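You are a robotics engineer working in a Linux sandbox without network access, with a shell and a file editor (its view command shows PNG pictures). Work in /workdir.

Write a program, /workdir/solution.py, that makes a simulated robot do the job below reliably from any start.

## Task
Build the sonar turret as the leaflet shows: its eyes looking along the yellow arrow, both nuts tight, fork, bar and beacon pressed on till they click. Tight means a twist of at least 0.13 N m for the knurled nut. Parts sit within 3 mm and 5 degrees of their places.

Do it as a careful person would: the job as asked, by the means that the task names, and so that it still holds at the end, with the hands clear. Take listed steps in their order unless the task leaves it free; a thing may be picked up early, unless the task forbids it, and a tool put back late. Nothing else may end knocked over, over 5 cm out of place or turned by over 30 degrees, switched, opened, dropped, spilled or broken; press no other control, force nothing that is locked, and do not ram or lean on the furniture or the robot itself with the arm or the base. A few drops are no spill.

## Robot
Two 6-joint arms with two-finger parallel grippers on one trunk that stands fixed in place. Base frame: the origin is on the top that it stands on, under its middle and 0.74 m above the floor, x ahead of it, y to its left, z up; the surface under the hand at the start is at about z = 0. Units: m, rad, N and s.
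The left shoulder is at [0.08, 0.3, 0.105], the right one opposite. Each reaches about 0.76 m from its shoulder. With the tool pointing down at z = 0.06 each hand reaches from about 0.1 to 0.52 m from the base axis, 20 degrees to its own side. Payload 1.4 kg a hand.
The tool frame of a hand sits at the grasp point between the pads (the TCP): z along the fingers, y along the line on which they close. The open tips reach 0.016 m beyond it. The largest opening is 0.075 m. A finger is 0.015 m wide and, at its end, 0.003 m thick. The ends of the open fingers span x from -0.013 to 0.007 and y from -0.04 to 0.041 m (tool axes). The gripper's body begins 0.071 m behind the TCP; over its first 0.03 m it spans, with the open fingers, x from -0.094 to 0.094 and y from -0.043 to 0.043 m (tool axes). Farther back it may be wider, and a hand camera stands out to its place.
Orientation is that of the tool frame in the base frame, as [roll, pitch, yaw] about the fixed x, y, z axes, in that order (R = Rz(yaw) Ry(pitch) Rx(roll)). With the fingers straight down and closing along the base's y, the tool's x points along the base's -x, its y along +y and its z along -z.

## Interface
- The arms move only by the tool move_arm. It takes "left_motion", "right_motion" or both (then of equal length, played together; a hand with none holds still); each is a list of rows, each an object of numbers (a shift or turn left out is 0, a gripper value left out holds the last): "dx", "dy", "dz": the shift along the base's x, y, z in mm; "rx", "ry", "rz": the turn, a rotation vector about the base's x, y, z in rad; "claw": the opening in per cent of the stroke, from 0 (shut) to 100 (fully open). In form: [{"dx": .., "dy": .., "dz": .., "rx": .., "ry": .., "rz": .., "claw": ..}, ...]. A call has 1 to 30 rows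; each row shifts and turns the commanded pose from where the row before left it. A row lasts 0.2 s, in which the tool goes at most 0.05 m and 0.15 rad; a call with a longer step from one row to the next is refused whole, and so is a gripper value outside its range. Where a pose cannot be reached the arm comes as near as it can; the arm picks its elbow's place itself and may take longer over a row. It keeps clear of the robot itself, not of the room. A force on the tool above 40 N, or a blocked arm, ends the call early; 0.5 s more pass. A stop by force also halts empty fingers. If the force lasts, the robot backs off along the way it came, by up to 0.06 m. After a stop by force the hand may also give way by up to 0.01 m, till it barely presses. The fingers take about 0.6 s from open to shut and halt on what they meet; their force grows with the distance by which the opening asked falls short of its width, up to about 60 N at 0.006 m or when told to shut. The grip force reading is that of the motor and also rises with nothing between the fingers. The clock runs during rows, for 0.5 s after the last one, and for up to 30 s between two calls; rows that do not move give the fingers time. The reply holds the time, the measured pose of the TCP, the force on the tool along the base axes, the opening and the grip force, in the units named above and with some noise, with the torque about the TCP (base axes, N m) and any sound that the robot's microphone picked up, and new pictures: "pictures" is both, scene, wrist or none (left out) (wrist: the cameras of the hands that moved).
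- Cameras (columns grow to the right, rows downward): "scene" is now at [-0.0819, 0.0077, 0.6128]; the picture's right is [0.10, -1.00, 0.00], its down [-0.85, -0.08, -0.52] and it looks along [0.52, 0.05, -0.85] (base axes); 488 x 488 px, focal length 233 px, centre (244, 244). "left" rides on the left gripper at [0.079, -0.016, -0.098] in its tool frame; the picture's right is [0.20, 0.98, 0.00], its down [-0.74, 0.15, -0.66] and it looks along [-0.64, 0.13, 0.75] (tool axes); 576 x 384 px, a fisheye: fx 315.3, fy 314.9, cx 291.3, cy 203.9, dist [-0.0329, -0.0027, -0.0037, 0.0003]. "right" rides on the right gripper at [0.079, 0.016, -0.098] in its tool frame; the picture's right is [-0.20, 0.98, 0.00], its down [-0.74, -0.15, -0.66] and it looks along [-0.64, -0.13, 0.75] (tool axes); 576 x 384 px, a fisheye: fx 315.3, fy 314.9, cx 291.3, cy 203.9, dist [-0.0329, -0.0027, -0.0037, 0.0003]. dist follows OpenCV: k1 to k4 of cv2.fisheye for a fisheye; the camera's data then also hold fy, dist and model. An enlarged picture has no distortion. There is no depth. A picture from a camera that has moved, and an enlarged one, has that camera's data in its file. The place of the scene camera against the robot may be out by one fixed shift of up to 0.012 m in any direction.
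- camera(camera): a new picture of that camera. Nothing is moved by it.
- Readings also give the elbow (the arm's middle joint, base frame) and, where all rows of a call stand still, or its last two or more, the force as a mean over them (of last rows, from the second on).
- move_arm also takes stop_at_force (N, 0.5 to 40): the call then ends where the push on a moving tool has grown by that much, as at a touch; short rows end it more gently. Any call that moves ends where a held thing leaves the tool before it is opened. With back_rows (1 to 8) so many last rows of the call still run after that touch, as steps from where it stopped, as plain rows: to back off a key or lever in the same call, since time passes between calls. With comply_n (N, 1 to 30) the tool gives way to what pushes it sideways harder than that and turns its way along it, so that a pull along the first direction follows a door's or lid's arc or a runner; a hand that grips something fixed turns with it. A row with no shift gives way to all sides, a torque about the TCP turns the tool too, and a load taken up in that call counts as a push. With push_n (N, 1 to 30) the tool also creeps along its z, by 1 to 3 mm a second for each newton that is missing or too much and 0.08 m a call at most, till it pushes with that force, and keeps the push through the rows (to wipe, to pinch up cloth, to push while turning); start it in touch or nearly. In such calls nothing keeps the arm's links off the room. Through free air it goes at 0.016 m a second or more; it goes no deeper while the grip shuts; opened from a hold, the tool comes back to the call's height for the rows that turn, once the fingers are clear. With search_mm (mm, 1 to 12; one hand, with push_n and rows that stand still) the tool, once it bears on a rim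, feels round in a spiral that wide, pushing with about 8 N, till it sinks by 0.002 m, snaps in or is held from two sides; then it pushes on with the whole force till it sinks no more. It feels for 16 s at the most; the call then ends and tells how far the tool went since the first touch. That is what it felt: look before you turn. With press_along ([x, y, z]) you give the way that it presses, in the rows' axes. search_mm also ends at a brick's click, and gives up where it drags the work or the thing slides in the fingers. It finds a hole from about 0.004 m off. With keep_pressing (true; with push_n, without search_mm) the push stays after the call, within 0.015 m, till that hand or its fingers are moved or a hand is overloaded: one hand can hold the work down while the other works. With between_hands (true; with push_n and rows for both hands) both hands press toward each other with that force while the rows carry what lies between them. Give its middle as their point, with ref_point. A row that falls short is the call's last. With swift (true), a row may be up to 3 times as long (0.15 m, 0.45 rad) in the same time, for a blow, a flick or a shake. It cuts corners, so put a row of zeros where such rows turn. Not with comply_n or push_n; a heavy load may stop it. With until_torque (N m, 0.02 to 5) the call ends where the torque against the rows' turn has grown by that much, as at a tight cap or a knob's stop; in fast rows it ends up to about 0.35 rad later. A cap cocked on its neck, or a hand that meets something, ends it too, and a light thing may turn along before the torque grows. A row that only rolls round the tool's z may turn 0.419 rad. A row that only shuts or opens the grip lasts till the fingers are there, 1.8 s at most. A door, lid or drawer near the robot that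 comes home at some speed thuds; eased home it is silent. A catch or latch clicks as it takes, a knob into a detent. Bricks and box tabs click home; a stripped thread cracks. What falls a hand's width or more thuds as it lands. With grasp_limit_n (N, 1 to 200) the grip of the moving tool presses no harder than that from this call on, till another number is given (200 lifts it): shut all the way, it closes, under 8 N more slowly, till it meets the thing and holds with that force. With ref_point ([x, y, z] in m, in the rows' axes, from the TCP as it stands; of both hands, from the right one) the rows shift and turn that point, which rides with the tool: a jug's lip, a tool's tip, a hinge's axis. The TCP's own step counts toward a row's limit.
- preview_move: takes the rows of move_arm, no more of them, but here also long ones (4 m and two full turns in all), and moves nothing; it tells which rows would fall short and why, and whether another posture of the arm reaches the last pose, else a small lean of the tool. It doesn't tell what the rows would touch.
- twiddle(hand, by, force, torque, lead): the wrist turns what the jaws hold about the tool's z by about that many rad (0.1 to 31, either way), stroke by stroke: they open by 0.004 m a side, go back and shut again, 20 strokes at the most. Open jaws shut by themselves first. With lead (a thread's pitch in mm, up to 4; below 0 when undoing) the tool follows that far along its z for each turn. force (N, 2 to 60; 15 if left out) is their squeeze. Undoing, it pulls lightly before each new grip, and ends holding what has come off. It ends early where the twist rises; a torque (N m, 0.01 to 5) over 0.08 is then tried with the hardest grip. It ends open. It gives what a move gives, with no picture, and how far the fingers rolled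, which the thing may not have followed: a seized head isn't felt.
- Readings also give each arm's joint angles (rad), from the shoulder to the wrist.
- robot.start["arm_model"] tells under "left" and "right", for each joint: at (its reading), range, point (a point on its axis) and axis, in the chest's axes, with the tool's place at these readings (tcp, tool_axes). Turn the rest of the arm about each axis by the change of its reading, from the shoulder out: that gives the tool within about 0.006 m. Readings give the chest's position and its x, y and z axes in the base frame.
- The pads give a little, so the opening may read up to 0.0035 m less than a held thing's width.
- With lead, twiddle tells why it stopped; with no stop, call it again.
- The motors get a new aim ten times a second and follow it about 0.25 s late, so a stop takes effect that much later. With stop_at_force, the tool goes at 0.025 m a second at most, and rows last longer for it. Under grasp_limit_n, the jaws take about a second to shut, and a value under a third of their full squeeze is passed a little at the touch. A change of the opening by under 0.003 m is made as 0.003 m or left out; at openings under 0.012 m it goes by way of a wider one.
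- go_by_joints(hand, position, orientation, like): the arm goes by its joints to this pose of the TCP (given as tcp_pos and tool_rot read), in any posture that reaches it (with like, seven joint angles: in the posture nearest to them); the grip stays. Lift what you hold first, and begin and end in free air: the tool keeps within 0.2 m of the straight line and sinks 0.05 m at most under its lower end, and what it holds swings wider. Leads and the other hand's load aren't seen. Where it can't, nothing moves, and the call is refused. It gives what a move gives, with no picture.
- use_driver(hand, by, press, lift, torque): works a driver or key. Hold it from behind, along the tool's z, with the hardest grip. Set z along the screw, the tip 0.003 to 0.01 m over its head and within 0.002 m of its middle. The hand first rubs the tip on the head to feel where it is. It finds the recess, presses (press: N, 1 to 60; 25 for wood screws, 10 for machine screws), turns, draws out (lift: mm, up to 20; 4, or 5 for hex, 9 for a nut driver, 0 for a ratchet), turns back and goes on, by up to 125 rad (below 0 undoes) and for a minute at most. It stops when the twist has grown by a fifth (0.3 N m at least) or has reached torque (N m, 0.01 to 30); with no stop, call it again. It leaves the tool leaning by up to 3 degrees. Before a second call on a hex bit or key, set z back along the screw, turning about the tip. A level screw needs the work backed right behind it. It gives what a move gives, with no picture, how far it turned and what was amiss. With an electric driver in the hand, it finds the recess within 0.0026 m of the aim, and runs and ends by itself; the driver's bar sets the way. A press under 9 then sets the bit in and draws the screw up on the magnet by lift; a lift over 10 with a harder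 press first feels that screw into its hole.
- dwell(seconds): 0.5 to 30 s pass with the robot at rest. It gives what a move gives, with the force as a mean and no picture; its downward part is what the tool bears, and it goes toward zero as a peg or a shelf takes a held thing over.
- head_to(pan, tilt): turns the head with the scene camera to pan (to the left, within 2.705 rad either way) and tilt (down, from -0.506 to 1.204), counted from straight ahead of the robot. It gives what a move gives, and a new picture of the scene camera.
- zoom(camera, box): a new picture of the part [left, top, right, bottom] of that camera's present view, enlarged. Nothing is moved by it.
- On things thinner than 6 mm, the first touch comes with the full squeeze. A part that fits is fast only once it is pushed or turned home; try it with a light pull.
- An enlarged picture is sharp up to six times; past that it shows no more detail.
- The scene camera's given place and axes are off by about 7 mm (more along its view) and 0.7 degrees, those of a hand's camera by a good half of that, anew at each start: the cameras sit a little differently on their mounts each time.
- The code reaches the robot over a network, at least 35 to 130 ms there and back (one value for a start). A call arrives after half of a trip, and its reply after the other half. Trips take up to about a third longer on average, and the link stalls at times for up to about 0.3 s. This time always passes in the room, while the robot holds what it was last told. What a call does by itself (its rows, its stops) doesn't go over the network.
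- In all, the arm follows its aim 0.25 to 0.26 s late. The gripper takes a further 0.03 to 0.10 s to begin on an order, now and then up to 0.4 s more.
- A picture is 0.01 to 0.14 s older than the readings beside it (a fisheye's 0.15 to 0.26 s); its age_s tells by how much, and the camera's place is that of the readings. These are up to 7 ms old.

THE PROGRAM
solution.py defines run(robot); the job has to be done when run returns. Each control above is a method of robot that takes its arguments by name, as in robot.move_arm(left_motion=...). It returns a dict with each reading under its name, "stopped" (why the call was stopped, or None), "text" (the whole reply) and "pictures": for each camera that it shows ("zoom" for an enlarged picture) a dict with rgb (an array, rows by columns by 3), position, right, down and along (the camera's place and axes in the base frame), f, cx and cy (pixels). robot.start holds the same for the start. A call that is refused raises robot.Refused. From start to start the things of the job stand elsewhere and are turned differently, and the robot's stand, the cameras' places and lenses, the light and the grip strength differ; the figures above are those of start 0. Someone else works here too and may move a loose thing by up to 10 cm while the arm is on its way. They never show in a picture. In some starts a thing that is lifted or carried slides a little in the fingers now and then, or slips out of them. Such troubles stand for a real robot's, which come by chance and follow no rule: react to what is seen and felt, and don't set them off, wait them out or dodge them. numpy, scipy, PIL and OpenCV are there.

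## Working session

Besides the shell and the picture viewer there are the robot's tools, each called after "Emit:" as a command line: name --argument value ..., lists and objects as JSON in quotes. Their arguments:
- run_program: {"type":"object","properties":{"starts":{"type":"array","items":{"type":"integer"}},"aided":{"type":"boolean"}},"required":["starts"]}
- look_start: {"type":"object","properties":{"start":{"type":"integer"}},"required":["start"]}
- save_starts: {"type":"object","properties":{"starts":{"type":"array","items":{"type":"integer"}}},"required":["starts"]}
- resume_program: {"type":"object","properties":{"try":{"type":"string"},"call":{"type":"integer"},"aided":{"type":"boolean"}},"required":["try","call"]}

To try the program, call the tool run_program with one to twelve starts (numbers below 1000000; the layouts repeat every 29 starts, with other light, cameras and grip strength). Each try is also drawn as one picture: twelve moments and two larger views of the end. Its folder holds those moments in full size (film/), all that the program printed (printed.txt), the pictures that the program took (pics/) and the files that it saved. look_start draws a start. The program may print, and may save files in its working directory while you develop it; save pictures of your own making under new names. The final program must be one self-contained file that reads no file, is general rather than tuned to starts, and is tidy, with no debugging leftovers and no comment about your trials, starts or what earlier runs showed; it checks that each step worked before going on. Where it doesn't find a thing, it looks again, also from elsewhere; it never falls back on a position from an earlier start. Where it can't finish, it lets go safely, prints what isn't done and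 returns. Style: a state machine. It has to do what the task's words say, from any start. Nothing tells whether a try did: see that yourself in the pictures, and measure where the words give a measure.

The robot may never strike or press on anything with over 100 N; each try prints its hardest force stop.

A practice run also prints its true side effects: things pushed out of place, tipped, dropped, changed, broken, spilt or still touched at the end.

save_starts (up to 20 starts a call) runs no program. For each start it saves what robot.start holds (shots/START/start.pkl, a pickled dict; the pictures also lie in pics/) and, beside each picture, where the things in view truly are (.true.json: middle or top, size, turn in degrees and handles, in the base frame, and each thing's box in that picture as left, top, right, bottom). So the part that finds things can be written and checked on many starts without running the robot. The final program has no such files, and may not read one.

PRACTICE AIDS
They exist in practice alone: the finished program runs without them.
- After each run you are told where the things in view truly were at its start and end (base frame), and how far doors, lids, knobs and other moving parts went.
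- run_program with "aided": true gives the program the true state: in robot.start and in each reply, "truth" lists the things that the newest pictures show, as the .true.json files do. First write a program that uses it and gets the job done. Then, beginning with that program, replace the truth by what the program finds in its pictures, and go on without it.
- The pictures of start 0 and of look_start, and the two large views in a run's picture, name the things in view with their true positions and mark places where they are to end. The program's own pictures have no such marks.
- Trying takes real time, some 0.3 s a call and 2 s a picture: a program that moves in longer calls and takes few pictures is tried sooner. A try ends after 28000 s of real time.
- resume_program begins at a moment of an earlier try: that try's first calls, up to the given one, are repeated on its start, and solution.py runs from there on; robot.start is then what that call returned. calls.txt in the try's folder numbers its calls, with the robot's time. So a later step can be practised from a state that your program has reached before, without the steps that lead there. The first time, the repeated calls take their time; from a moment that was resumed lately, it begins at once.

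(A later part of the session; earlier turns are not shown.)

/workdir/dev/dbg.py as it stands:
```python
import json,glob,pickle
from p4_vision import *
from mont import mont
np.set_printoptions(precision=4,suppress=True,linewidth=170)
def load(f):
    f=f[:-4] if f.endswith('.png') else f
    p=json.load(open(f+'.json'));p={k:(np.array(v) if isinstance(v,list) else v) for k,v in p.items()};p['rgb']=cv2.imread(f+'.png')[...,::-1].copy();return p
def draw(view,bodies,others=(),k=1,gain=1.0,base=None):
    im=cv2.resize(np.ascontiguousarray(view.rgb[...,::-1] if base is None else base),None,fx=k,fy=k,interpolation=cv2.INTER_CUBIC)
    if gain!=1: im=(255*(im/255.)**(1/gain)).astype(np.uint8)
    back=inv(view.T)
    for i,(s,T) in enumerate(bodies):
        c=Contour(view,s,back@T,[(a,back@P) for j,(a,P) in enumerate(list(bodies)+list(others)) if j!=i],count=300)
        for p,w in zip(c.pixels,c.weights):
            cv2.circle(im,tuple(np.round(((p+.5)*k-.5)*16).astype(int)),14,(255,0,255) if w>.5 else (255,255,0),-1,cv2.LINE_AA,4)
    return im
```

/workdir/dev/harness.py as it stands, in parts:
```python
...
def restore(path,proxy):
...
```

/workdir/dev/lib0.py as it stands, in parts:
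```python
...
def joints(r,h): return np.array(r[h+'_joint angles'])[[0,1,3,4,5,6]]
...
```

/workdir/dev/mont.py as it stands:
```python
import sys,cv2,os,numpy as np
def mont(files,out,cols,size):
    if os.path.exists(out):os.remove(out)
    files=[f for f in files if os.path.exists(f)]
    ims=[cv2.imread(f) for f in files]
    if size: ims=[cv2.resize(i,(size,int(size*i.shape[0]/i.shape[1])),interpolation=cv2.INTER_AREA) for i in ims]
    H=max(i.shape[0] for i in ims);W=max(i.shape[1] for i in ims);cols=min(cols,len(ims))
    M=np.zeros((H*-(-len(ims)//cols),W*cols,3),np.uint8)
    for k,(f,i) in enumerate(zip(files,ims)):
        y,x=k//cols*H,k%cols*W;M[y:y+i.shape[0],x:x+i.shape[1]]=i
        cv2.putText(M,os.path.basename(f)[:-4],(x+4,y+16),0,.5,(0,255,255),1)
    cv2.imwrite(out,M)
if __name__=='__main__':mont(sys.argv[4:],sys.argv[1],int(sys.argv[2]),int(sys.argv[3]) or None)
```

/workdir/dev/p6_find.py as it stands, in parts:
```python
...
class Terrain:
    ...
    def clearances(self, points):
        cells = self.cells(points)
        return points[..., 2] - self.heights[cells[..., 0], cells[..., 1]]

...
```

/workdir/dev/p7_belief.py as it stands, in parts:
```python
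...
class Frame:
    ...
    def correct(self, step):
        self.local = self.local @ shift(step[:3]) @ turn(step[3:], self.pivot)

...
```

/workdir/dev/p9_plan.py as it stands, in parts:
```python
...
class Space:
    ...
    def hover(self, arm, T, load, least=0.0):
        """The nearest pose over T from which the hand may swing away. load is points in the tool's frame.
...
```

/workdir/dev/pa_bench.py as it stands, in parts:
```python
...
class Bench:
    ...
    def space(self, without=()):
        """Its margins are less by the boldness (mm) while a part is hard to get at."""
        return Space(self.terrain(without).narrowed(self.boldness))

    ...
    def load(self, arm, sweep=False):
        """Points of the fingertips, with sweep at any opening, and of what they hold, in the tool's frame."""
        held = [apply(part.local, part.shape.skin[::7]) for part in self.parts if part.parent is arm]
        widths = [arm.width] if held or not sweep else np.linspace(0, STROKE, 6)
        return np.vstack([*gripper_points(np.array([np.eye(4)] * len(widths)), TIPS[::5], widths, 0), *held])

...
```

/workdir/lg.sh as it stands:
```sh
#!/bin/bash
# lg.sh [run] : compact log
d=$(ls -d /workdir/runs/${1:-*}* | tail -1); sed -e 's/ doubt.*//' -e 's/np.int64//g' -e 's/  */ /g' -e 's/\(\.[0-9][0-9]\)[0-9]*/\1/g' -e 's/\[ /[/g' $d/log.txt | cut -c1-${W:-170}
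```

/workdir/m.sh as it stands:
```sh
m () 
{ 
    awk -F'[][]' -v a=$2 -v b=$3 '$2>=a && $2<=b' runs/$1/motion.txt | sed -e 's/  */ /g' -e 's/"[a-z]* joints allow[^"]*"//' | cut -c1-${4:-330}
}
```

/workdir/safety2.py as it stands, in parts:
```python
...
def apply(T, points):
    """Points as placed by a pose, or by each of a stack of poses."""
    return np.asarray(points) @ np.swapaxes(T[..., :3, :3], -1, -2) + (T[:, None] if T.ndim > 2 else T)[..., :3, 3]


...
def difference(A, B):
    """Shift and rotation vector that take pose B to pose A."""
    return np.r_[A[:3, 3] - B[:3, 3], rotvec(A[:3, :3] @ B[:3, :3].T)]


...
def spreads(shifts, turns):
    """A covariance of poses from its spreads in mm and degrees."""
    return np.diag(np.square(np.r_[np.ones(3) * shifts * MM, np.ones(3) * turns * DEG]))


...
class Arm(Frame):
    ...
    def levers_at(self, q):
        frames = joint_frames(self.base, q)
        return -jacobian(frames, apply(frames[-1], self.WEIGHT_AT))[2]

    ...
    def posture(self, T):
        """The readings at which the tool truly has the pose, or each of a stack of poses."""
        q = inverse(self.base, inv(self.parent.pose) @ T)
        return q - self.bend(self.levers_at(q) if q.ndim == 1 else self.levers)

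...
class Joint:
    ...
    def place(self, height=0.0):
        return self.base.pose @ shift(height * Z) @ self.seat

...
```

View /workdir/pics/m.png

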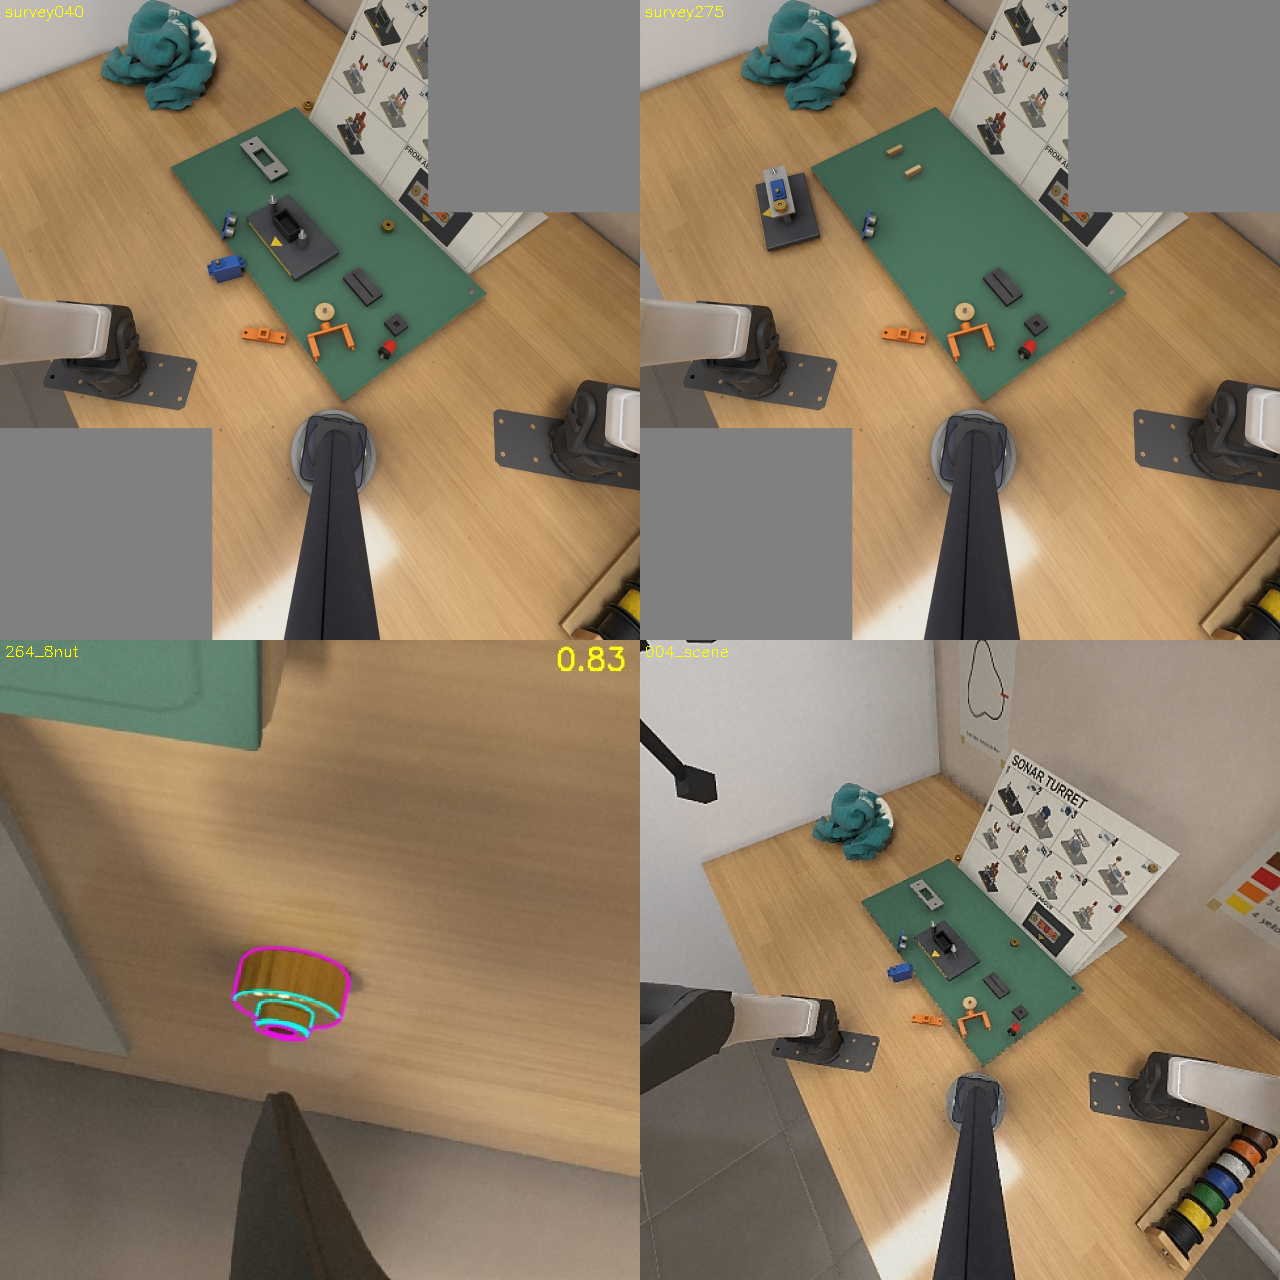

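```bash
cd /workdir; cp dev/devsol.py solution.py; cat solution.py; cd dev; OMP_NUM_THREADS=1 python - <<'EOF'
from t7 import *
job=restore('/workdir/runs/060_start7/ck_454*',None)
jt=job.joints[4];jt.part.put(jt.base,jt.place(1.5*MM),spreads(1,1))
arm=job.left;arm.q=np.array([0.58,0.26,0.44,1.41,-0.61,-0.82]);arm.levers=arm.levers_at(arm.q);arm.correct(np.zeros(18));arm.width=.065
sp=job.space();t=time.time()
H=sp.hover(arm,arm.pose,job.load(arm,True),0.02);print(time.time()-t,difference(H,arm.pose)*U,arm.posture(H),sp.close.clearances(apply(H,job.load(arm,True))).min())
EOF
```

```text
import os;os.environ['OMP_NUM_THREADS']='1';os.environ['OPENBLAS_NUM_THREADS']='1'
import sys;sys.path.insert(0,'/workdir/dev')
import watch
RESUME=None
def run(robot):watch.go(robot,RESUME)
0.008533954620361328 [ -0.35   0.01  45.     0.13 -10.31  -0.  ] [ 0.61  0.13  0.4   1.49 -0.68 -0.73] 0.01308760637909695
```

Emit:
run_program --starts '[7,65,80,72]'

```text
start 7: the program ran to its end; ended at 1091 s after 656 calls; force stops 0; side effects: none; picture: runs/061_start7/film.png
truly, at the start (base frame, m): turret foot middle [0.327, 0.287, 0.041], turned 10.0 degrees; blue pan servo middle [0.257, 0.528, 0.01], turned 34.0 degrees; clamp plate middle [0.292, 0.405, 0.025], turned -90.0 degrees; sonar sensor middle [0.129, 0.264, 0.008], turned -12.0 degrees; knurled nut middle [0.337, 0.202, 0.017], turned 20.0 degrees; sensor fork middle [0.125, 0.196, 0.01], turned 74.0 degrees; top bar middle [0.393, 0.406, 0.019], turned -91.0 degrees; red beacon middle [0.111, 0.054, 0.009], turned 21.0 degrees; leaflet middle [0.518, 0.245, 0.133], turned -90.0 degrees; turret parts board middle [0.287, 0.245, 0.013], turned -90.0 degrees
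truly, at the end (base frame, m): turret foot middle [0.288, 0.292, 0.041], turned -1.0 degrees; blue pan servo middle [0.277, 0.292, 0.049], turned -1.0 degrees; clamp plate middle [0.278, 0.293, 0.057], turned 179.0 degrees; sonar sensor middle [0.287, 0.287, 0.093], turned -1.0 degrees; knurled nut middle [0.318, 0.292, 0.065], turned -6.0 degrees; knurled nut middle [0.238, 0.292, 0.065], turned -114.0 degrees; sensor fork middle [0.287, 0.292, 0.089], turned -1.0 degrees; top bar middle [0.287, 0.292, 0.116], turned 179.0 degrees; red beacon middle [0.287, 0.292, 0.133], turned 8.0 degrees
the first nut withstood 0.31 N m
the second nut withstood 0.29 N m
The turret is built.

start 65: the program ran to its end; ended at 883 s after 520 calls; force stops 0; side effects: none; picture: runs/061_start65/film.png
truly, at the start (base frame, m): turret foot middle [0.327, 0.287, 0.041], turned 10.0 degrees; blue pan servo middle [0.257, 0.528, 0.01], turned 34.0 degrees; clamp plate middle [0.292, 0.405, 0.025], turned -90.0 degrees; sonar sensor middle [0.129, 0.264, 0.008], turned -12.0 degrees; knurled nut middle [0.337, 0.202, 0.017], turned 20.0 degrees; sensor fork middle [0.125, 0.196, 0.01], turned 74.0 degrees; top bar middle [0.393, 0.406, 0.019], turned -91.0 degrees; red beacon middle [0.111, 0.054, 0.009], turned 21.0 degrees; leaflet middle [0.518, 0.245, 0.133], turned -90.0 degrees; turret parts board middle [0.287, 0.245, 0.013], turned -90.0 degrees
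truly, at the end (base frame, m): turret foot middle [0.285, 0.292, 0.041], turned -16.0 degrees; blue pan servo middle [0.276, 0.295, 0.049], turned -17.0 degrees; clamp plate middle [0.276, 0.295, 0.057], turned 164.0 degrees; sonar sensor middle [0.128, 0.263, 0.008], turned -12.0 degrees; knurled nut middle [0.314, 0.284, 0.065], turned 21.0 degrees; knurled nut middle [0.237, 0.306, 0.065], turned -95.0 degrees; sensor fork middle [0.285, 0.292, 0.089], turned 164.0 degrees; top bar middle [0.393, 0.406, 0.019], turned -92.0 degrees; red beacon middle [0.111, 0.054, 0.009], turned 21.0 degrees
the first nut withstood 0.29 N m
the second nut withstood 0.29 N m
dislodge: the left arm was stopped: it touched something
dislodge: the left arm was stopped: it touched something
recover: the left arm was stopped: it touched something
recover: the left arm was stopped: it touched something
recover: the left arm was stopped: it touched something
recover: the left arm was stopped: it touched something
recover: the left arm was stopped: it touched something
recover: the left arm was stopped: it touched something
recover: the left arm was stopped: it touched something
finish: the left arm was stopped: it touched something
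finish: the left arm fell short
Not done: the sensor, the bar, the beacon.

start 80: the program ran to its end; ended at 978 s after 587 calls; force stops 0; side effects: none; picture: runs/061_start80/film.png
truly, at the start (base frame, m): turret foot middle [0.309, 0.108, 0.041], turned -135.0 degrees; blue pan servo middle [0.233, 0.194, 0.023], turned 117.0 degrees; clamp plate middle [0.458, 0.186, 0.025], turned -135.0 degrees; sonar sensor middle [0.31, 0.21, 0.022], turned 6.0 degrees; knurled nut middle [0.351, -0.04, 0.017], turned 128.0 degrees; sensor fork middle [0.147, 0.024, 0.018], turned -64.0 degrees; top bar middle [0.143, 0.117, 0.008], turned 91.0 degrees; red beacon middle [0.145, -0.055, 0.02], turned -104.0 degrees; turret parts board middle [0.341, 0.077, 0.013], turned -135.0 degrees; leaflet middle [0.504, -0.087, 0.133], turned -135.0 degrees; teal club t-shirt middle [0.695, 0.439, 0.043], its own corners (two of the hem, then the upper outer ends) [[0.779, 0.532, 0.009], [0.692, 0.413, 0.002], [0.69, 0.582, 0.003], [0.797, 0.453, 0.001]], the middle of its top edge [0.583, 0.367, 0.011], 13% lying open
truly, at the end (base frame, m): turret foot middle [0.326, 0.363, 0.03], turned -148.0 degrees; blue pan servo middle [0.334, 0.368, 0.038], turned -148.0 degrees; clamp plate middle [0.334, 0.368, 0.046], turned -149.0 degrees; sonar sensor middle [0.323, 0.367, 0.082], turned -148.0 degrees; knurled nut middle [0.3, 0.347, 0.054], turned -146.0 degrees; knurled nut middle [0.368, 0.389, 0.054], turned -37.0 degrees; sensor fork middle [0.325, 0.363, 0.078], turned 32.0 degrees; top bar middle [0.325, 0.363, 0.105], turned -148.0 degrees; red beacon middle [0.325, 0.363, 0.122], turned -139.0 degrees
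the first nut withstood 0.36 N m
the second nut withstood 0.36 N m
The turret is built.

start 72: the program ran to its end; ended at 11 s after 4 calls; force stops 0; side effects: none; picture: runs/061_start72/film.png
truly, at the start (base frame, m): turret foot middle [0.231, 0.192, 0.036], turned 71.0 degrees; blue pan servo middle [0.159, -0.026, 0.034], turned 53.0 degrees; clamp plate middle [0.454, 0.186, 0.025], turned -134.0 degrees; sonar sensor middle [0.148, 0.104, 0.011], turned 106.0 degrees; knurled nut middle [0.326, 0.013, 0.017], turned -83.0 degrees; sensor fork middle [0.121, 0.044, 0.017], turned -64.0 degrees; top bar middle [0.43, 0.075, 0.019], turned -111.0 degrees; red beacon middle [0.23, -0.076, 0.02], turned 156.0 degrees; turret parts board middle [0.34, 0.075, 0.013], turned -134.0 degrees; leaflet middle [0.507, -0.086, 0.133], turned -134.0 degrees; teal club t-shirt middle [0.695, 0.439, 0.043], its own corners (two of the hem, then the upper outer ends) [[0.779, 0.532, 0.009], [0.692, 0.413, 0.002], [0.69, 0.582, 0.003], [0.797, 0.453, 0.001]], the middle of its top edge [0.583, 0.367, 0.011], 13% lying open
truly, at the end (base frame, m): turret foot middle [0.231, 0.192, 0.036], turned 71.0 degrees; blue pan servo middle [0.159, -0.026, 0.034], turned 53.0 degrees; clamp plate middle [0.454, 0.186, 0.025], turned -134.0 degrees; sonar sensor middle [0.148, 0.104, 0.011], turned 106.0 degrees; sensor fork middle [0.121, 0.044, 0.017], turned -64.0 degrees; top bar middle [0.43, 0.075, 0.019], turned -111.0 degrees; red beacon middle [0.23, -0.076, 0.02], turned 156.0 degrees
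wake: the parts board is not to be seen
Not done: the servo, the plate, the first nut, the second nut, the fork, the sensor, the bar, the beacon.
```

```bash
cd /workdir; ls runs/061_start72/pics; cat runs/061_start72/log.txt; grep -n "def outline_board" -A48 dev/p6_find.py; python dev/mont.py pics/m.png 2 488 runs/061_start72/pics/*scene.png
```

```text
000_left.json
000_left.png
000_right.json
000_right.png
000_scene.json
000_scene.png
004_scene.json
004_scene.png
005_scene.json
005_scene.png
[0] == wake the servo t=0 cpu=0
[4] PRINT wake: the parts board is not to be seen
[4] PRINT Not done: the servo, the plate, the first nut, the second nut, the fork, the sensor, the bar, the beacon.
[4] END 11.1
83:def outline_board(view):
84-    """The board's rough pose from its green, and how large it appears against its true size."""
85-    patches = blobs(view.mask('green'), 1 + 2 * int(view.f / 300 + 0.5))
86-    if not patches:
87-        return None, 0.0
88-    pixels = np.vstack([patch for patch in patches if len(patch) > len(patches[0]) / 10])
89-    middle, sides, degrees = cv2.minAreaRect(view.on_level(pixels, BOARD_TOP)[:, :2].astype(np.float32))
90-    yaw = degrees * DEG + (np.pi / 2 if sides[0] < sides[1] else 0)
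91-    yaw += np.pi * (rot(yaw * Z)[:2, 1] @ middle < 0)
92-    return pose(rot(yaw * Z), (*middle, 0)), sum(sides) / (BOARD.high - BOARD.low)[:2].sum()
93-
94-
95-def level_on_board(view):
96-    """Corrects the view's camera pose so that the board lies level on the desk. Gives the
97-    board's pose and the share of its edges that were found."""
98-    T, scale = outline_board(view)
99-    eye = view.T[:3, 3]
100-    T = shift((T[:3, 3] - eye) * (1 / scale - 1)) @ T
101-    T, share, *_ = fit(BOARD, T, view, (), (14, 10, 6, 3, 2, 2), spreads(20, 1.2))
102-    level = pose(rot(swing(T[:3, 2], Z)) @ T[:3, :3], T[:3, 3] * (1, 1, 0))
103-    view.T = level @ inv(T) @ view.T
104-    return level, share
105-
106-
107-SURE, PLAUSIBLE = 0.72, 0.5
108-
109-
110-class Kind:
111-    """What a part looks like: its telling colour and how much of it shows (mm²), the ways up on
112-    which it rests, and the half turns that leave it the same (alike) or nearly so (twins)."""
113-
114-    def __init__(self, name, colour, area, ups, alike=(), twins=(), is_round=False):
115-        self.name, self.shape, self.colour, self.is_round = name, SHAPES[name], colour, is_round
116-        self.area, self.ups = area * MM ** 2, unit(ups)
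117-        bulk = max(self.shape.solids, key=lambda solid: solid.radius).centre
118-        self.alike = [np.eye(4)] + [turn(np.pi * axis) for axis in alike]
119-        self.twins = [np.eye(4)] + [turn(np.pi * axis, bulk) for axis in twins]
120-        self.coloured = np.array([solid.colour == colour for solid in self.shape.solids] + [False])
121-
122-    @functools.cache
123-    def attitudes(self, leaning):
124-        """Turns in which it may lie: flat, or else leaning on something."""
125-        leans = [lean * d for lean in (0.4, 0.8) for d in circle(Z, 4)] if leaning else [ORIGIN]
126-        found = []
127-        for up, lean, yaw in itertools.product(self.ups, leans, np.arange(0, 360, 15) * DEG):
128-            R = rot(yaw * Z) @ rot(lean) @ rot(swing(up, Z))
129-            if not found or self.turn_from(np.array(found), R).min() > 10 * DEG:
130-                found.append(R)
131-        return found
```

View /workdir/pics/m.png

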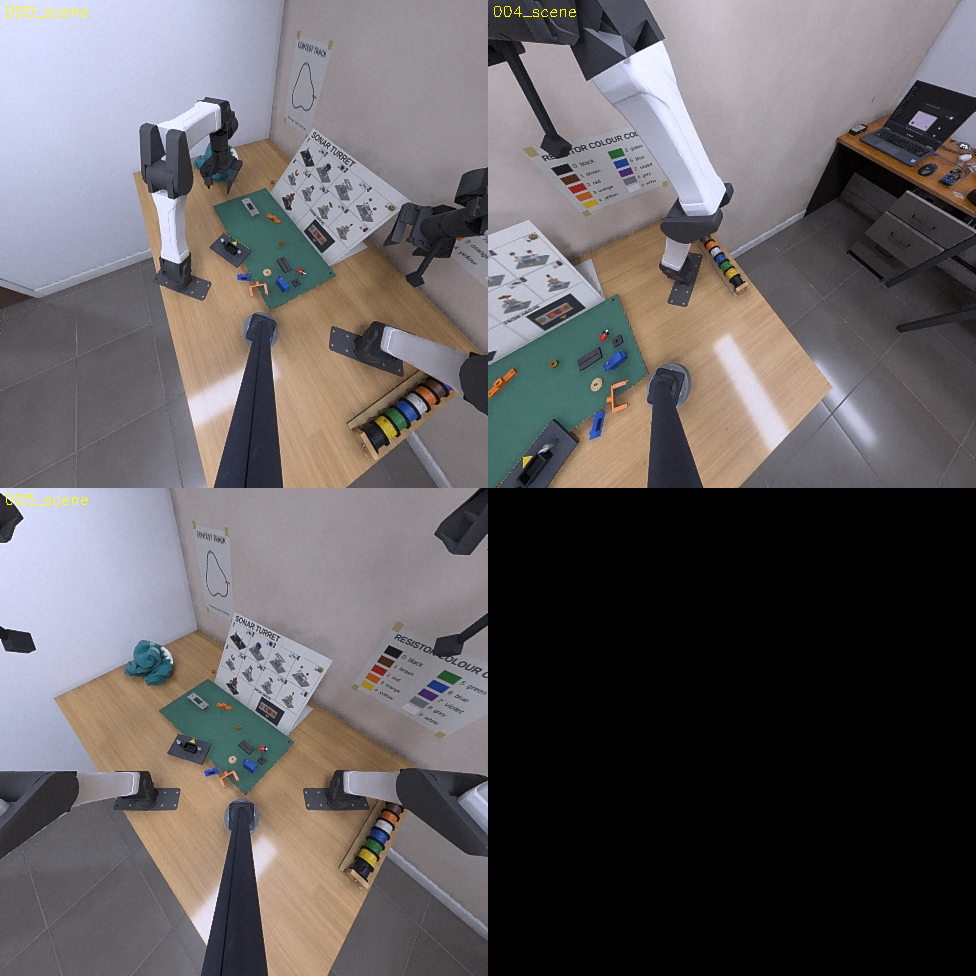

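```bash
cd /workdir; W=170 ./lg.sh 061_start65 | awk -F'[][]' '$2>=470' | grep -v 'see \|twist' | head -60; . ./m.sh; m 061_start65 490 520 260
```

```text
[471] inspect True [-0.46 -0.16 16.27 -0.26 0.49 0.28]
[474] wiggle [0.77 -0.43 3.19 0.18 0.17 0.16]
[475] inspect True [0.67 -0.54 3.05 0.27 0.31 0.18]
[476] wiggle [0.49 0.11 2.97 0.17 0. -0.1 ]
[479] == fasten the fork t=812 cpu=53
[480] inspect True [0.7 0.04 2.3 -0.07 0.38 0.23]
[485] inspect True [0.54 -0.9 2.16 0.74 0.07 0.19]
[489] press 9 [-0.59 0.13 -0.15] [0.31, 0.4, 9.23]
[490] press 16 [-0.68 -0.07 -0.75] [-0.71, 0.84, 14.82]
[491] move_arm {} None ['heard: snap']
[491] press 21 [-0.96 0.44 -1.86] [0.67, -0.2, 18.79]
[494] inspect True [0.26 -0.2 0.02 0.1 -0.01 0.19]
[494] checkpoint sensor
[494] == fetch the sensor t=835 cpu=54
[494] plan inf left (0, 0) toolz [0.23 0.97 -0.02] stops 108
[494] == dislodge the sensor t=835 cpu=56
[496] identify sensor True [111. 283. 12.] up[0.02 1. 0.08] yaw -13
[496] == fetch the sensor t=840 cpu=56
[496] plan inf left (0, 0) toolz [0.23 0.97 -0.08] stops 108
[496] == dislodge the sensor t=840 cpu=57
[496] == fetch the sensor t=840 cpu=59
[496] plan inf left (0, 0) toolz [0.23 0.97 -0.08] stops 108
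[496] == dislodge the sensor t=840 cpu=60
[499] identify sensor True [111. 283. 13.] up[0.02 1. -0. ] yaw -12
[499] shove sensor [0.07 -84.35 0. 0. -0. -42.84] toolz [-0.43 -0.25 -0.87]
[501] move_arm {} None ['the left forearm leant on something, up to 5 N']
[501] PRINT dislodge: the left arm was stopped: it touched something
[501] == recover the sensor t=855 cpu=62
[503] == fetch the sensor t=858 cpu=62
[503] plan inf left (0, 0) toolz [0.21 0.98 0. ] stops 108
[503] == dislodge the sensor t=858 cpu=63
[505] identify sensor True [110. 283. 13.] up[0.02 1. -0. ] yaw -12
[505] shove sensor [-0.11 -99.77 0. -0. 0. -46.82] toolz [-0.43 -0.25 -0.87]
[508] move_arm {} None ['the left forearm leant on something, up to 10 N']
[508] PRINT dislodge: the left arm was stopped: it touched something
[508] == recover the sensor t=865 cpu=65
[509] move_arm {} None ['the left forearm leant on something, up to 7 N']
[509] PRINT recover: the left arm was stopped: it touched something
[509] == recover the sensor t=866 cpu=65
[510] move_arm {} None ['the left forearm leant on something, up to 7 N']
[510] PRINT recover: the left arm was stopped: it touched something
[510] == recover the sensor t=867 cpu=65
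[511] move_arm {} None ['the left forearm leant on something, up to 8 N']
[511] PRINT recover: the left arm was stopped: it touched something
[511] == recover the sensor t=868 cpu=65
[512] move_arm {} None ['the left forearm leant on something, up to 8 N']
[512] PRINT recover: the left arm was stopped: it touched something
[512] == recover the sensor t=869 cpu=65
[513] move_arm {} None ['the left forearm leant on something, up to 8 N']
[513] PRINT recover: the left arm was stopped: it touched something
[513] == recover the sensor t=870 cpu=65
[514] move_arm {} None ['the left forearm leant on something, up to 8 N']
[514] PRINT recover: the left arm was stopped: it touched something
[514] == recover the sensor t=871 cpu=65
[515] move_arm {} None ['the left forearm leant on something, up to 8 N']
[515] PRINT recover: the left arm was stopped: it touched something
[515] == give_up the sensor t=872 cpu=65
[515] == finish the sensor t=872 cpu=65
[516] move_arm {} None ['the left forearm leant on something, up to 8 N']
[516] PRINT finish: the left arm was stopped: it touched something
[490] l n5 t829.8 q [-0.04 -0.17 0.51 1.19 0.29 -1.35] off [16.3 -0.5 19.9 0.2 -5.2 -0.2] w10.1 F [-0.8, 0.7, 15.4] []
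[491] l n4 t831.2 q [-0.04 -0.17 0.51 1.19 0.29 -1.35] off [21.7 -0.1 24.8 0.3 -6.8 -0.2] w10.1 F [0.1, -0.9, 18.7] [, 'heard: snap']
[492] l n6 t833.0 q [-0.05 -0.18 0.5 1.19 0.29 -1.36] off [ 0.3 -0.6 -2. 0.5 0.1 -0.2] w10.1 F [1.1, -0.7, -1.0] []
[493] l n5 t834.6 q [-0.04 -0.18 0.32 1.37 0.29 -1.35] off [ 1.2 0.4 0.2 0.5 -0.4 -0.2] w10.1 F [-0.3, 0.0, -0.6] []
[495] l n13 t840.0 q [-0.25 -0.39 0.59 1.38 0.04 -0.28] off [ 1.2 -1.6 0.9 0.6 0.1 -0. ] w10.1 F [1.6, 0.0, 0.9] []
[497] l n1 t847.2 q [-0.24 -0.38 0.59 1.38 0.03 -0.27] off [-0.1 -0.1 -0.3 -0.2 0.2 0.1] w8.3 F [0.4, -0.7, -0.1] []
[498] l n23 t852.6 q [ 0.03 -0.1 0.75 1.41 -0.21 1.11] off [-0.7 1.6 -0.5 -0.1 0. 0. ] w2.9 F [0.1, -0.5, 0.3] []
[500] l n3 t853.9 q [-0.01 -0.1 0.88 1.28 -0.23 1.06] off [-0.9 1. 1. -0.1 0.2 0. ] w2.9 F [0.7, 0.6, 0.2] []
[501] l n3 t855.1 q [-0.04 -0.1 0.94 1.21 -0.24 1.04] off [0. 0. 0. 0. 0. 0.] w2.9 F [-3.4, 1.7, 0.1] [, 'the left forearm leant on something, up to 5 N']
[502] l n2 t856.1 q [-0.04 -0.1 0.94 1.21 -0.24 1.04] off [0. 0. 0. 0. 0. 0.] w2.9 F [-1.1, -0.2, 0.9] []
[503] l n6 t857.9 q [ 0.01 -0.1 0.75 1.41 -0.22 1.09] off [-0.1 -2.8 -1. -0. 0. -0.1] w2.9 F [0.4, 0.8, -1.2] []
[504] l n2 t861.8 q [ 0.03 -0.1 0.75 1.41 -0.21 1.1 ] off [ 0.1 1. -0.7 -0.1 -0.3 0.4] w2.9 F [0.1, -1.1, 0.5] []
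[506] l n3 t863.1 q [-0.02 -0.09 0.87 1.28 -0.23 1.05] off [ 2.6 0.8 1.9 0.2 0.2 -0. ] w2.9 F [-2.2, -0.2, 1.3] []
[507] l n2 t864.1 q [-0.03 -0.09 0.88 1.27 -0.23 1.05] off [ 1. 0.1 -0.6 0.3 0.1 -0.1] w2.9 F [1.6, 0.4, 0.6] []
[508] l n3 t865.3 q [-0.04 -0.12 0.92 1.2 -0.24 1.03] off [0. 0. 0. 0. 0. 0.] w2.7 F [2.9, 4.3, 7.6] [, 'the left forearm leant on something, up to 10 N']
[509] l n2 t866.3 q [-0.04 -0.12 0.92 1.2 -0.24 1.03] off [0. 0. 0. 0. 0. 0.] w2.7 F [2.4, 4.4, 7.6] [, 'the left forearm leant on something, up to 7 N']
[510] l n2 t867.2 q [-0.04 -0.12 0.92 1.2 -0.24 1.03] off [0. 0. 0. 0. 0. 0.] w2.7 F [3.1, 4.6, 7.6] [, 'the left forearm leant on something, up to 7 N']
[511] l n2 t868.2 q [-0.04 -0.12 0.92 1.2 -0.24 1.03] off [0. 0. 0. 0. 0. 0.] w2.7 F [2.6, 3.7, 8.1] [, 'the left forearm leant on something, up to 8 N']
[512] l n2 t869.2 q [-0.04 -0.12 0.92 1.2 -0.24 1.03] off [0. 0. 0. 0. 0. 0.] w2.7 F [3.0, 3.9, 7.0] [, 'the left forearm leant on something, up to 8 N']
[513] l n2 t870.2 q [-0.04 -0.12 0.92 1.2 -0.24 1.03] off [0. 0. 0. 0. 0. 0.] w2.7 F [2.3, 5.1, 7.2] [, 'the left forearm leant on something, up to 8 N']
[514] l n2 t871.1 q [-0.04 -0.12 0.92 1.2 -0.24 1.03] off [0. 0. 0. 0. 0. 0.] w2.7 F [2.4, 2.9, 8.7] [, 'the left forearm leant on something, up to 8 N']
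[515] l n2 t872.1 q [-0.04 -0.12 0.92 1.2 -0.24 1.03] off [0. 0. 0. 0. 0. 0.] w2.7 F [3.3, 4.2, 7.9] [, 'the left forearm leant on something, up to 8 N']
[516] l n5 t873.8 q [-0. -0.12 0.81 1.37 -0.23 1.08] off [0. 0. 0. 0. 0. 0.] w2.9 F [0.2, -0.8, -0.9] [, 'the left forearm leant on something, up to 8 N']
[517] l n3 t875.0 q [ 0.02 -0.11 0.72 1.45 -0.22 1.1 ] off [ 1.5 0.6 0.3 0.2 -0. -0.1] w2.9 F [-0.6, -1.6, -1.5] []
[518] l n26 t880.5 q [ 2.95 -0.17 -0.75 -2.15 -0.19 -3.13] off [-37.5 1.4 12. -0.1 -4.5 0.2] w2.9 F [-0.9, -0.5, 3.0] ["left hand out of reach, approached as far as the arm can: row 24 (row 24: the arm can't take that pose from this posture; short by 0.005 m a
[519] l n3 t881.8 q [-0.19 -0.4 -0.85 1.21 0.23 0.02] off [-0.7 -1.3 0.8 0.1 -0. -0.5] w2.9 F [0.0, 1.4, 3.6] []
[520] l n2 t882.9 q [-0. -0.35 -0.85 1.2 0.02 0. ] off [-0. 2.5 -0.4 0.2 0.1 0.9] w2.9 F [-0.1, -2.3, -4.8] []
```

```bash
cd /workdir; sed -n 1,100p dev/p4_vision.py; sed -n 1,82p dev/p6_find.py
```

```text
from p2_shape import *


# ---------------------------------------------------------------- pictures and edge fitting

BOARD_TINT = np.array([-0.37, -0.2], np.float32)


class View:
    """An enlarged (pinhole) picture with the pose of its camera."""

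    def __init__(self, picture, T=None, bias=0.0):
        self.rgb = picture['rgb']
        self.f = picture['f']
        self.centre = np.array([picture['cx'], picture['cy']]) - 0.5
        self.T = camera_pose(picture) if T is None else T
        self.size = np.array(self.rgb.shape[1::-1])
        self.smooth = cv2.GaussianBlur(np.sqrt(self.rgb.astype(np.float32) + 4), (0, 0), 0.8)
        levels = np.log(self.smooth ** 2 + 4)
        tint = levels[..., ::2] - levels[..., 1:2]
        sample = tint[::4, ::4].reshape(-1, 2)
        board = (np.abs(sample - BOARD_TINT - (-0.05, 0)) < (0.22, 0.13)).all(1)
        self.bias = np.median(sample[board], 0) - BOARD_TINT if board.mean() > 0.03 else bias
        self.tint = tint - self.bias

    def mask(self, colour):
        """Where the picture has a colour, by its red and blue against its green."""
        red, blue = self.tint[..., 0], self.tint[..., 1]
        if colour == 'blue':
            return (blue > 0.25) & (red < -0.15)
        if colour == 'red':
            return (red > 0.65) & (blue > -0.55)
        if colour in ('orange', 'brass'):
            reddish = red > np.where(self.rgb[..., 0] > 240, 0.3, 0.43)
            return reddish & (blue < -0.5) if colour == 'orange' else ~reddish & (blue < -0.62)
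        if colour == 'green':
            return (red < -0.25) & (np.abs(blue + 0.2) < 0.1)
        return (np.abs(red) < 0.13) & (np.abs(blue - 0.02) < 0.16)

    def around(self, point, radius):
        """The part of the view that shows a ball in the room."""
        half = 1.3 * self.f * radius / apply(inv(self.T), point)[2]
        (left, top), (right, bottom) = np.clip(self.project(point) + [[-half], [half]], 0, self.size).astype(int)
        part = copy.copy(self)
        part.rgb, part.smooth, part.tint = (a[top:bottom, left:right] for a in (self.rgb, self.smooth, self.tint))
        part.centre, part.size = self.centre - (left, top), np.array([right - left, bottom - top])
        return part

    def project(self, points):
        """Of points in the room."""
        return self.pixels(apply(inv(self.T), points))

    def on_level(self, pixels, z):
        """Where the pixels' rays meet the height z."""
        rays = self.rays(pixels) @ self.T[:3, :3].T
        return self.T[:3, 3] + rays * (z - self.T[2, 3]) / np.minimum(rays[..., 2:], -1e-3)

    def pixels(self, points):
        """Of points in the camera's frame."""
        return self.centre + self.f * points[..., :2] / np.maximum(points[..., 2:], 1e-3)

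    def rays(self, pixels):
        flat = (np.asarray(pixels, float) - self.centre) / self.f
        return unit(np.concatenate([flat, np.ones_like(flat[..., :1])], -1))

    def shows(self, pixels, border=3):
        return ((pixels > border) & (pixels < self.size - 1 - border)).all(-1)


def camera_pose(picture):
    u, _, vt = np.linalg.svd(np.array([picture['right'], picture['down'], picture['along']]).T)
    return pose(u @ vt, picture['position'])


class Contour:
    """Samples of the edges that a shape at pose T (camera's frame) shows in a view."""

    def __init__(self, view, shape, T, others=(), count=350):
        eye = inv(T)[:3, 3]
        segments, owners, printed = [], [], []
        for k, solid in enumerate(shape.solids):
            flat = view.pixels(apply(T, solid.vertices)).astype(np.float32)
            hull = solid.vertices[cv2.convexHull(flat, returnPoints=False)[:, 0]]
            creases = solid.edges[(np.einsum('nij,nj->ni', solid.edges[:, 2:],
                                             unit(eye - solid.edges[:, 0])) > 0.1).all(1)]
            segments += [np.stack([hull, np.roll(hull, -1, 0)], 1), creases[:, :2]]
            owners.append(np.full(len(hull) + len(creases), k))
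            printed += [np.zeros(len(hull), bool), (creases[:, 2] == creases[:, 3]).all(1)]
        segments, owners, printed = np.vstack(segments), np.concatenate(owners), np.concatenate(printed)
        ends = view.pixels(apply(T, segments))
        lengths = np.minimum(norm(ends[:, 1] - ends[:, 0]), view.size.max()) + 1e-6
        marks = np.cumsum(lengths)
        stations = np.arange(0.5, marks[-1], max(2.0, marks[-1] / (2 * count)))
        i = np.searchsorted(marks, stations)
        part = ((marks[i] - stations) / lengths[i])[:, None]
        points = segments[i, 1] + part * (segments[i, 0] - segments[i, 1])
        across = unit(ends[i, 1] - ends[i, 0])[:, ::-1] * (1, -1)
        seen = apply(T, points)
        pixels, distance = view.pixels(seen), norm(seen)
        step = across * (0.12 * MM * view.f / distance)[:, None]
from p3_parts import *
from p4_vision import *


# ---------------------------------------------------------------- the room as a map of heights

class Terrain:
    """The height of whatever stands on each millimetre of the desk, and where things may be set down."""

    CORNER, CELLS = np.array([-0.4, -0.75]), np.array([1400, 1650])

    def __init__(self, heights=None, usable=None):
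        self.heights, self.usable = np.zeros(self.CELLS, np.float32) if heights is None else heights, usable

    def cells(self, points):
        return np.clip((points[..., :2] - self.CORNER) / MM, 0, self.CELLS - 1).astype(int)

    def clearances(self, points):
        cells = self.cells(points)
        return points[..., 2] - self.heights[cells[..., 0], cells[..., 1]]

    def stamp(self, shape, T):
        """Adds a shape, as seen from far above."""
        corners = self.cells(apply(T, shape.vertices))
        (x0, y0), (x1, y1) = corners.min(0), corners.max(0) + 1
        eye = np.array([*T[:2, 3], 100.0])
        rays = unit(np.pad(np.mgrid[x0:x1, y0:y1].reshape(2, -1).T * MM + MM / 2 + self.CORNER,
                           ((0, 0), (0, 1))) - eye)
        tops = eye[2] + rays[:, 2] * cast([(shape, shift(-eye) @ T)], rays)[0]
        np.maximum(self.heights[x0:x1, y0:y1], tops.reshape(x1 - x0, y1 - y0), self.heights[x0:x1, y0:y1],
                   casting='unsafe')

    def block(self, outline, height):
        """Adds an upright prism."""
        cells = self.cells(outline)
        low, high = cells.min(0), cells.max(0) + 1
        corners = ((outline[:, :2] - self.CORNER) / MM - low)[:, ::-1].astype(np.int32)
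        prism = cv2.fillConvexPoly(np.zeros(high - low, np.float32), cv2.convexHull(corners), float(height))
        patch = self.heights[low[0]:high[0], low[1]:high[1]]
        np.maximum(patch, prism, patch)

    def copy(self):
        return Terrain(self.heights.copy(), self.usable)

    def widened(self, millimetres):
        disc = cv2.getStructuringElement(cv2.MORPH_ELLIPSE, (2 * millimetres + 1,) * 2)
        return Terrain(cv2.dilate(self.heights, disc), self.usable)

    def narrowed(self, millimetres):
        return Terrain(-Terrain(-self.heights).widened(millimetres).heights, self.usable)

    def rest(self, shape, T, along=Z):
        """The pose, shifted along an upward direction till the shape just touches."""
        for _ in range(1 if along is Z else 3):
            T = shift(-along / along[2] * self.clearances(apply(T, shape.skin)).min()) @ T
        return T


# ---------------------------------------------------------------- finding the board and the parts

def stitch(tiles):
    """One picture from enlarged pictures of the same camera."""
    centres = np.array([(tile['cx'], tile['cy']) for tile in tiles])
    centre = centres.max(0)
    width, height = (centre - centres.min(0) + len(tiles[0]['rgb'])).astype(int)
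    rgb = np.full((height, width, 3), 128, np.uint8)
    for tile, own in zip(tiles, centres):
        scale = tiles[0]['f'] / tile['f']
        warp = np.c_[scale * np.eye(2), centre - scale * own + (scale - 1) / 2]
        cv2.warpAffine(tile['rgb'], warp, (width, height), rgb, cv2.INTER_LINEAR, cv2.BORDER_TRANSPARENT)
    return dict(tiles[0], rgb=rgb, cx=centre[0], cy=centre[1])


def blobs(mask, opening=3):
    """The pixels of each connected patch, largest first."""
    mask = cv2.morphologyEx(mask.astype(np.uint8), cv2.MORPH_OPEN, np.ones((opening, opening)))
    count, labels, stats, _ = cv2.connectedComponentsWithStats(mask)
    patches = [np.argwhere(labels[y:y + h, x:x + w] == k)[:, ::-1] + (x, y)
               for k, (x, y, w, h, area) in enumerate(stats) if k and area > 20]
    return sorted(patches, key=len, reverse=True)
```

```bash
cd /workdir; sed -n 131,240p dev/p6_find.py; cat dev/tdet.py; grep -n "def load" -A14 dev/dbg.py
```

```text
        return found

    def turn_from(self, A, B):
        """The angle between attitudes, leaving aside turns that make no difference."""
        if self.is_round:
            return np.arccos(np.clip(A[..., :3, 2] @ B[:3, 2], -1, 1))
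        traces = [(A[..., :3, :3] * (B[:3, :3] @ S[:3, :3])).sum((-1, -2)) for S in self.alike]
        return np.arccos(np.clip((np.max(traces, 0) - 1) / 2, -1, 1))


KINDS = {kind.name: kind for kind in (
    Kind('foot', 'grey', 12000, [Z], twins=[Z]),
    Kind('servo', 'blue', 1700, [Z, Y, -Y, (0.96, 0, 0.27), (-0.96, 0, 0.27)], twins=[X, Y, Z]),
    Kind('plate', 'steel', 2700, [Z], alike=[Z]),
    Kind('nut', 'brass', 350, [Z, -Z, Y], twins=[X], is_round=True),
    Kind('fork', 'orange', 1200, [(0, 1, -0.07), Z], alike=[Z]),
    Kind('sensor', 'blue', 800, [Y, -Y, (0, 0.39, 0.92), (0, 0.45, -0.89)], twins=[Y]),
    Kind('bar', 'orange', 1100, [Z, Y], alike=[Z], twins=[X]),
    Kind('beacon', 'red', 280, [(0, 1, -0.05)], is_round=True))}


def silhouettes(view, bodies, border=2):
    mask = np.zeros(view.size[::-1], np.uint8)
    for shape, T in bodies:
        for solid in shape.solids:
            seen = apply(inv(view.T) @ T, solid.vertices)
            if seen[:, 2].min() > 0.02:
                cv2.fillConvexPoly(mask, cv2.convexHull(view.pixels(seen).astype(np.int32)), 1)
    return cv2.dilate(mask, np.ones((2 * border + 1,) * 2)) > 0


def colour_agreement(kind, view, T, others=()):
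    """How well the places where the part would show its colour match those where the view does."""
    back = inv(view.T)
    corners = view.project(apply(T, kind.shape.vertices))
    low, high = corners.min(0), corners.max(0)
    pixels = grid(*np.linspace(low - (high - low) * 0.1, high + (high - low) * 0.1, 36).T)
    pixels = pixels[view.shows(pixels)]
    which = cast([(kind.shape, back @ T)] + [(s, back @ P) for s, P in others], view.rays(pixels))[1]
    free = which < len(kind.shape.solids)
    expected = kind.coloured[which[free]]
    seen = view.mask(kind.colour)[tuple(np.round(pixels[free]).astype(int).T[::-1])]
    return (expected & seen).sum() / max((expected | seen).sum(), 1)


def best_fit(kind, view, poses, reach, others=(), tries=5):
    """The best of several rough poses, each slid by up to reach (m) and fitted: (merit, pose)."""
    per_mm = view.f * MM / norm(apply(poses[0], kind.shape.centre) - view.T[:3, 3])
    scale = max(1, round(per_mm * 1.2))
    ranked = slide(view, kind.shape, poses, others, reach * per_mm / MM, scale)
    ranked = sorted(ranked[:3 * tries], key=lambda r: -r[0] - 0.3 * colour_agreement(kind, view, r[1], others))
    results = [(0.0, poses[0])]
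    for _, T in ranked[:tries]:
        T, share, *_ = fit(kind.shape, T, view, others, (2 * scale + 1, scale + 2, 3, 2), spreads(10, 17))
        results.append((0.6 * share + 0.4 * colour_agreement(kind, view, T, others), T))
    return max(results, key=lambda result: result[0])


def recognise(kind, view, patch, ground, others=(), leaning=False):
    """The pose that best explains a patch of the part's colour: (merit, pose).
    At an edge of the ground, the part may lie on top or down behind it."""
    ray = view.T[:3, :3] @ view.rays(patch.mean(0))
    middle = Shape([s for s in kind.shape.solids if s.colour == kind.colour]).centre
    spot, poses = view.on_level(patch.mean(0), 0.02), []
    for R in kind.attitudes(leaning):
        upper, lower = (ground.rest(kind.shape, pose(R, point - R @ middle), -ray)
                        for point in (spot, view.on_level(patch.mean(0), 0.0)))
        poses += [upper, lower] if abs(upper[2, 3] - lower[2, 3]) > 5 * MM else [upper]
    near = view.around(spot, kind.shape.radius + 0.03)
    merit, T = best_fit(kind, near, poses, 0.25 * kind.shape.radius + 3 * MM, others, 12 if leaning else 5)
    return merit, ground.rest(kind.shape, T, -ray)


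def detect(view, names, ground, known, allowed):
    """Finds the named parts among what the known bodies leave unexplained, at places that
    allowed(point) accepts. Gives (name, pose, merit) for those that it finds."""
    names, known, ground, found = list(names), list(known), ground.narrowed(2), []
    for colour in ('grey', 'steel', 'blue', 'orange', 'red', 'brass'):
        tried = {}
        while kinds := {KINDS[name] for name in names if KINDS[name].colour == colour}:
            mask = view.mask(colour) & ~silhouettes(view, known)
            for patch in blobs(mask, int(view.f / 50) if colour == 'grey' else 3):
                spot = view.on_level(patch.mean(0), 0.02)
                area = len(patch) * (apply(inv(view.T), spot)[2] / view.f) ** 2
                near = [(s, P) for s, P in known if norm(apply(P, s.centre) - spot) < s.radius + 0.05]
                for kind in kinds:
                    key = kind.name, len(patch), *patch[0]
                    if key not in tried and allowed(spot) and 0.15 < area / kind.area < 2.4:
                        tried[key] = recognise(kind, view, patch, ground, near), (kind, view, patch, ground, near)
            if max((merit for (merit, _), _ in tried.values()), default=1) < SURE:
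                for key, (flat, case) in tried.items():
                    if case:
                        tried[key] = max(flat, recognise(*case, leaning=True), key=lambda r: r[0]), None
            best = max(tried, key=lambda key: tried[key][0][0], default=None)
            if best is None or tried[best][0][0] < PLAUSIBLE:
                break
            merit, T = tried[best][0]
            names.remove(best[0])
            found.append((best[0], T, merit))
            known.append((SHAPES[best[0]], T))
            tried = {key: tried[key] for key in tried if key[1:] != best[1:] and key[0] in names}
    return found
from dbg import *
from p6_find import *
import time,sys
NM={'turret foot':'foot','blue pan servo':'servo','clamp plate':'plate','knurled nut':'nut','sensor fork':'fork','sonar sensor':'sensor','top bar':'bar','red beacon':'beacon'}
ims=[]
for f in sorted(glob.glob('../runs/'+(sys.argv[1] if len(sys.argv)>1 else '01[23]*')+'/survey.pkl')):
    d=pickle.load(open(f,'rb'));v=View(stitch(d['tiles']))
    B=[t for t in d['start']['truth'] if 'board' in t['name']][0];TB=pose(rot(Z*B['yaw']*DEG),B['centre'][:2]+[0])
    t0=time.time();T,sh=level_on_board(v);v.T=TB@inv(T)@v.T
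    g=Terrain();g.stamp(BOARD,TB);g.stamp(HOLDERS,TB);g.stamp(RISERS,TB)
    def allowed(p):
        x,y,_=apply(inv(TB),p);return abs(x)<.37 and -.28<y<(.15 if abs(x)<.24 else .25)
    res=detect(v,list(NM.values())+['nut'],g,[(HOLDERS,TB)],allowed)
    line=f'{f[8:19]} {time.time()-t0:.0f}s n={len(res)} '
    tr=d['start']['truth']+d['truth']
    for n,T,m in res:
        c=apply(T,SHAPES[n].centre);t=min([t for t in tr if NM.get(t['name'])==n],key=lambda t:norm(c-t['centre']))
        tilt=np.arccos(T[2,2])/DEG;yaw=np.arctan2(T[1,0],T[0,0])/DEG;per=180 if n in('plate','bar','fork') else 360
        dy=0 if KINDS[n].is_round else (yaw-t['yaw']+per/2)%per-per/2
        e=norm(c-t['centre'])*1e3
        line+=f'{n[:3]} {m:.2f}'+(f' [{e:.0f}mm {tilt-t["tilt"]:.0f} {dy:.0f}]' if e>2.5 or abs(tilt-t['tilt'])>5 or abs(dy)>4 else '')+' | '
        if m<.65 or e>2.5 or abs(tilt-t['tilt'])>8 or abs(dy)>6:
            w=v.around(c,SHAPES[n].radius+.004);ims.append(cv2.resize(draw(w,[(SHAPES[n],T)],k=4),(220,220),interpolation=cv2.INTER_AREA));cv2.putText(ims[-1],f'{f[17:19]} {n} {m:.2f}',(3,14),0,.5,(0,255,255))
    print(line,flush=True)
if ims:mont(ims[:42],'../pics/m.png',7)
5:def load(f):
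6-    f=f[:-4] if f.endswith('.png') else f
7-    p=json.load(open(f+'.json'));p={k:(np.array(v) if isinstance(v,list) else v) for k,v in p.items()};p['rgb']=cv2.imread(f+'.png')[...,::-1].copy();return p
8-def draw(view,bodies,others=(),k=1,gain=1.0,base=None):
9-    im=cv2.resize(np.ascontiguousarray(view.rgb[...,::-1] if base is None else base),None,fx=k,fy=k,interpolation=cv2.INTER_CUBIC)
10-    if gain!=1: im=(255*(im/255.)**(1/gain)).astype(np.uint8)
11-    back=inv(view.T)
12-    for i,(s,T) in enumerate(bodies):
13-        c=Contour(view,s,back@T,[(a,back@P) for j,(a,P) in enumerate(list(bodies)+list(others)) if j!=i],count=300)
14-        for p,w in zip(c.pixels,c.weights):
15-            cv2.circle(im,tuple(np.round(((p+.5)*k-.5)*16).astype(int)),14,(255,0,255) if w>.5 else (255,255,0),-1,cv2.LINE_AA,4)
16-    return im
```

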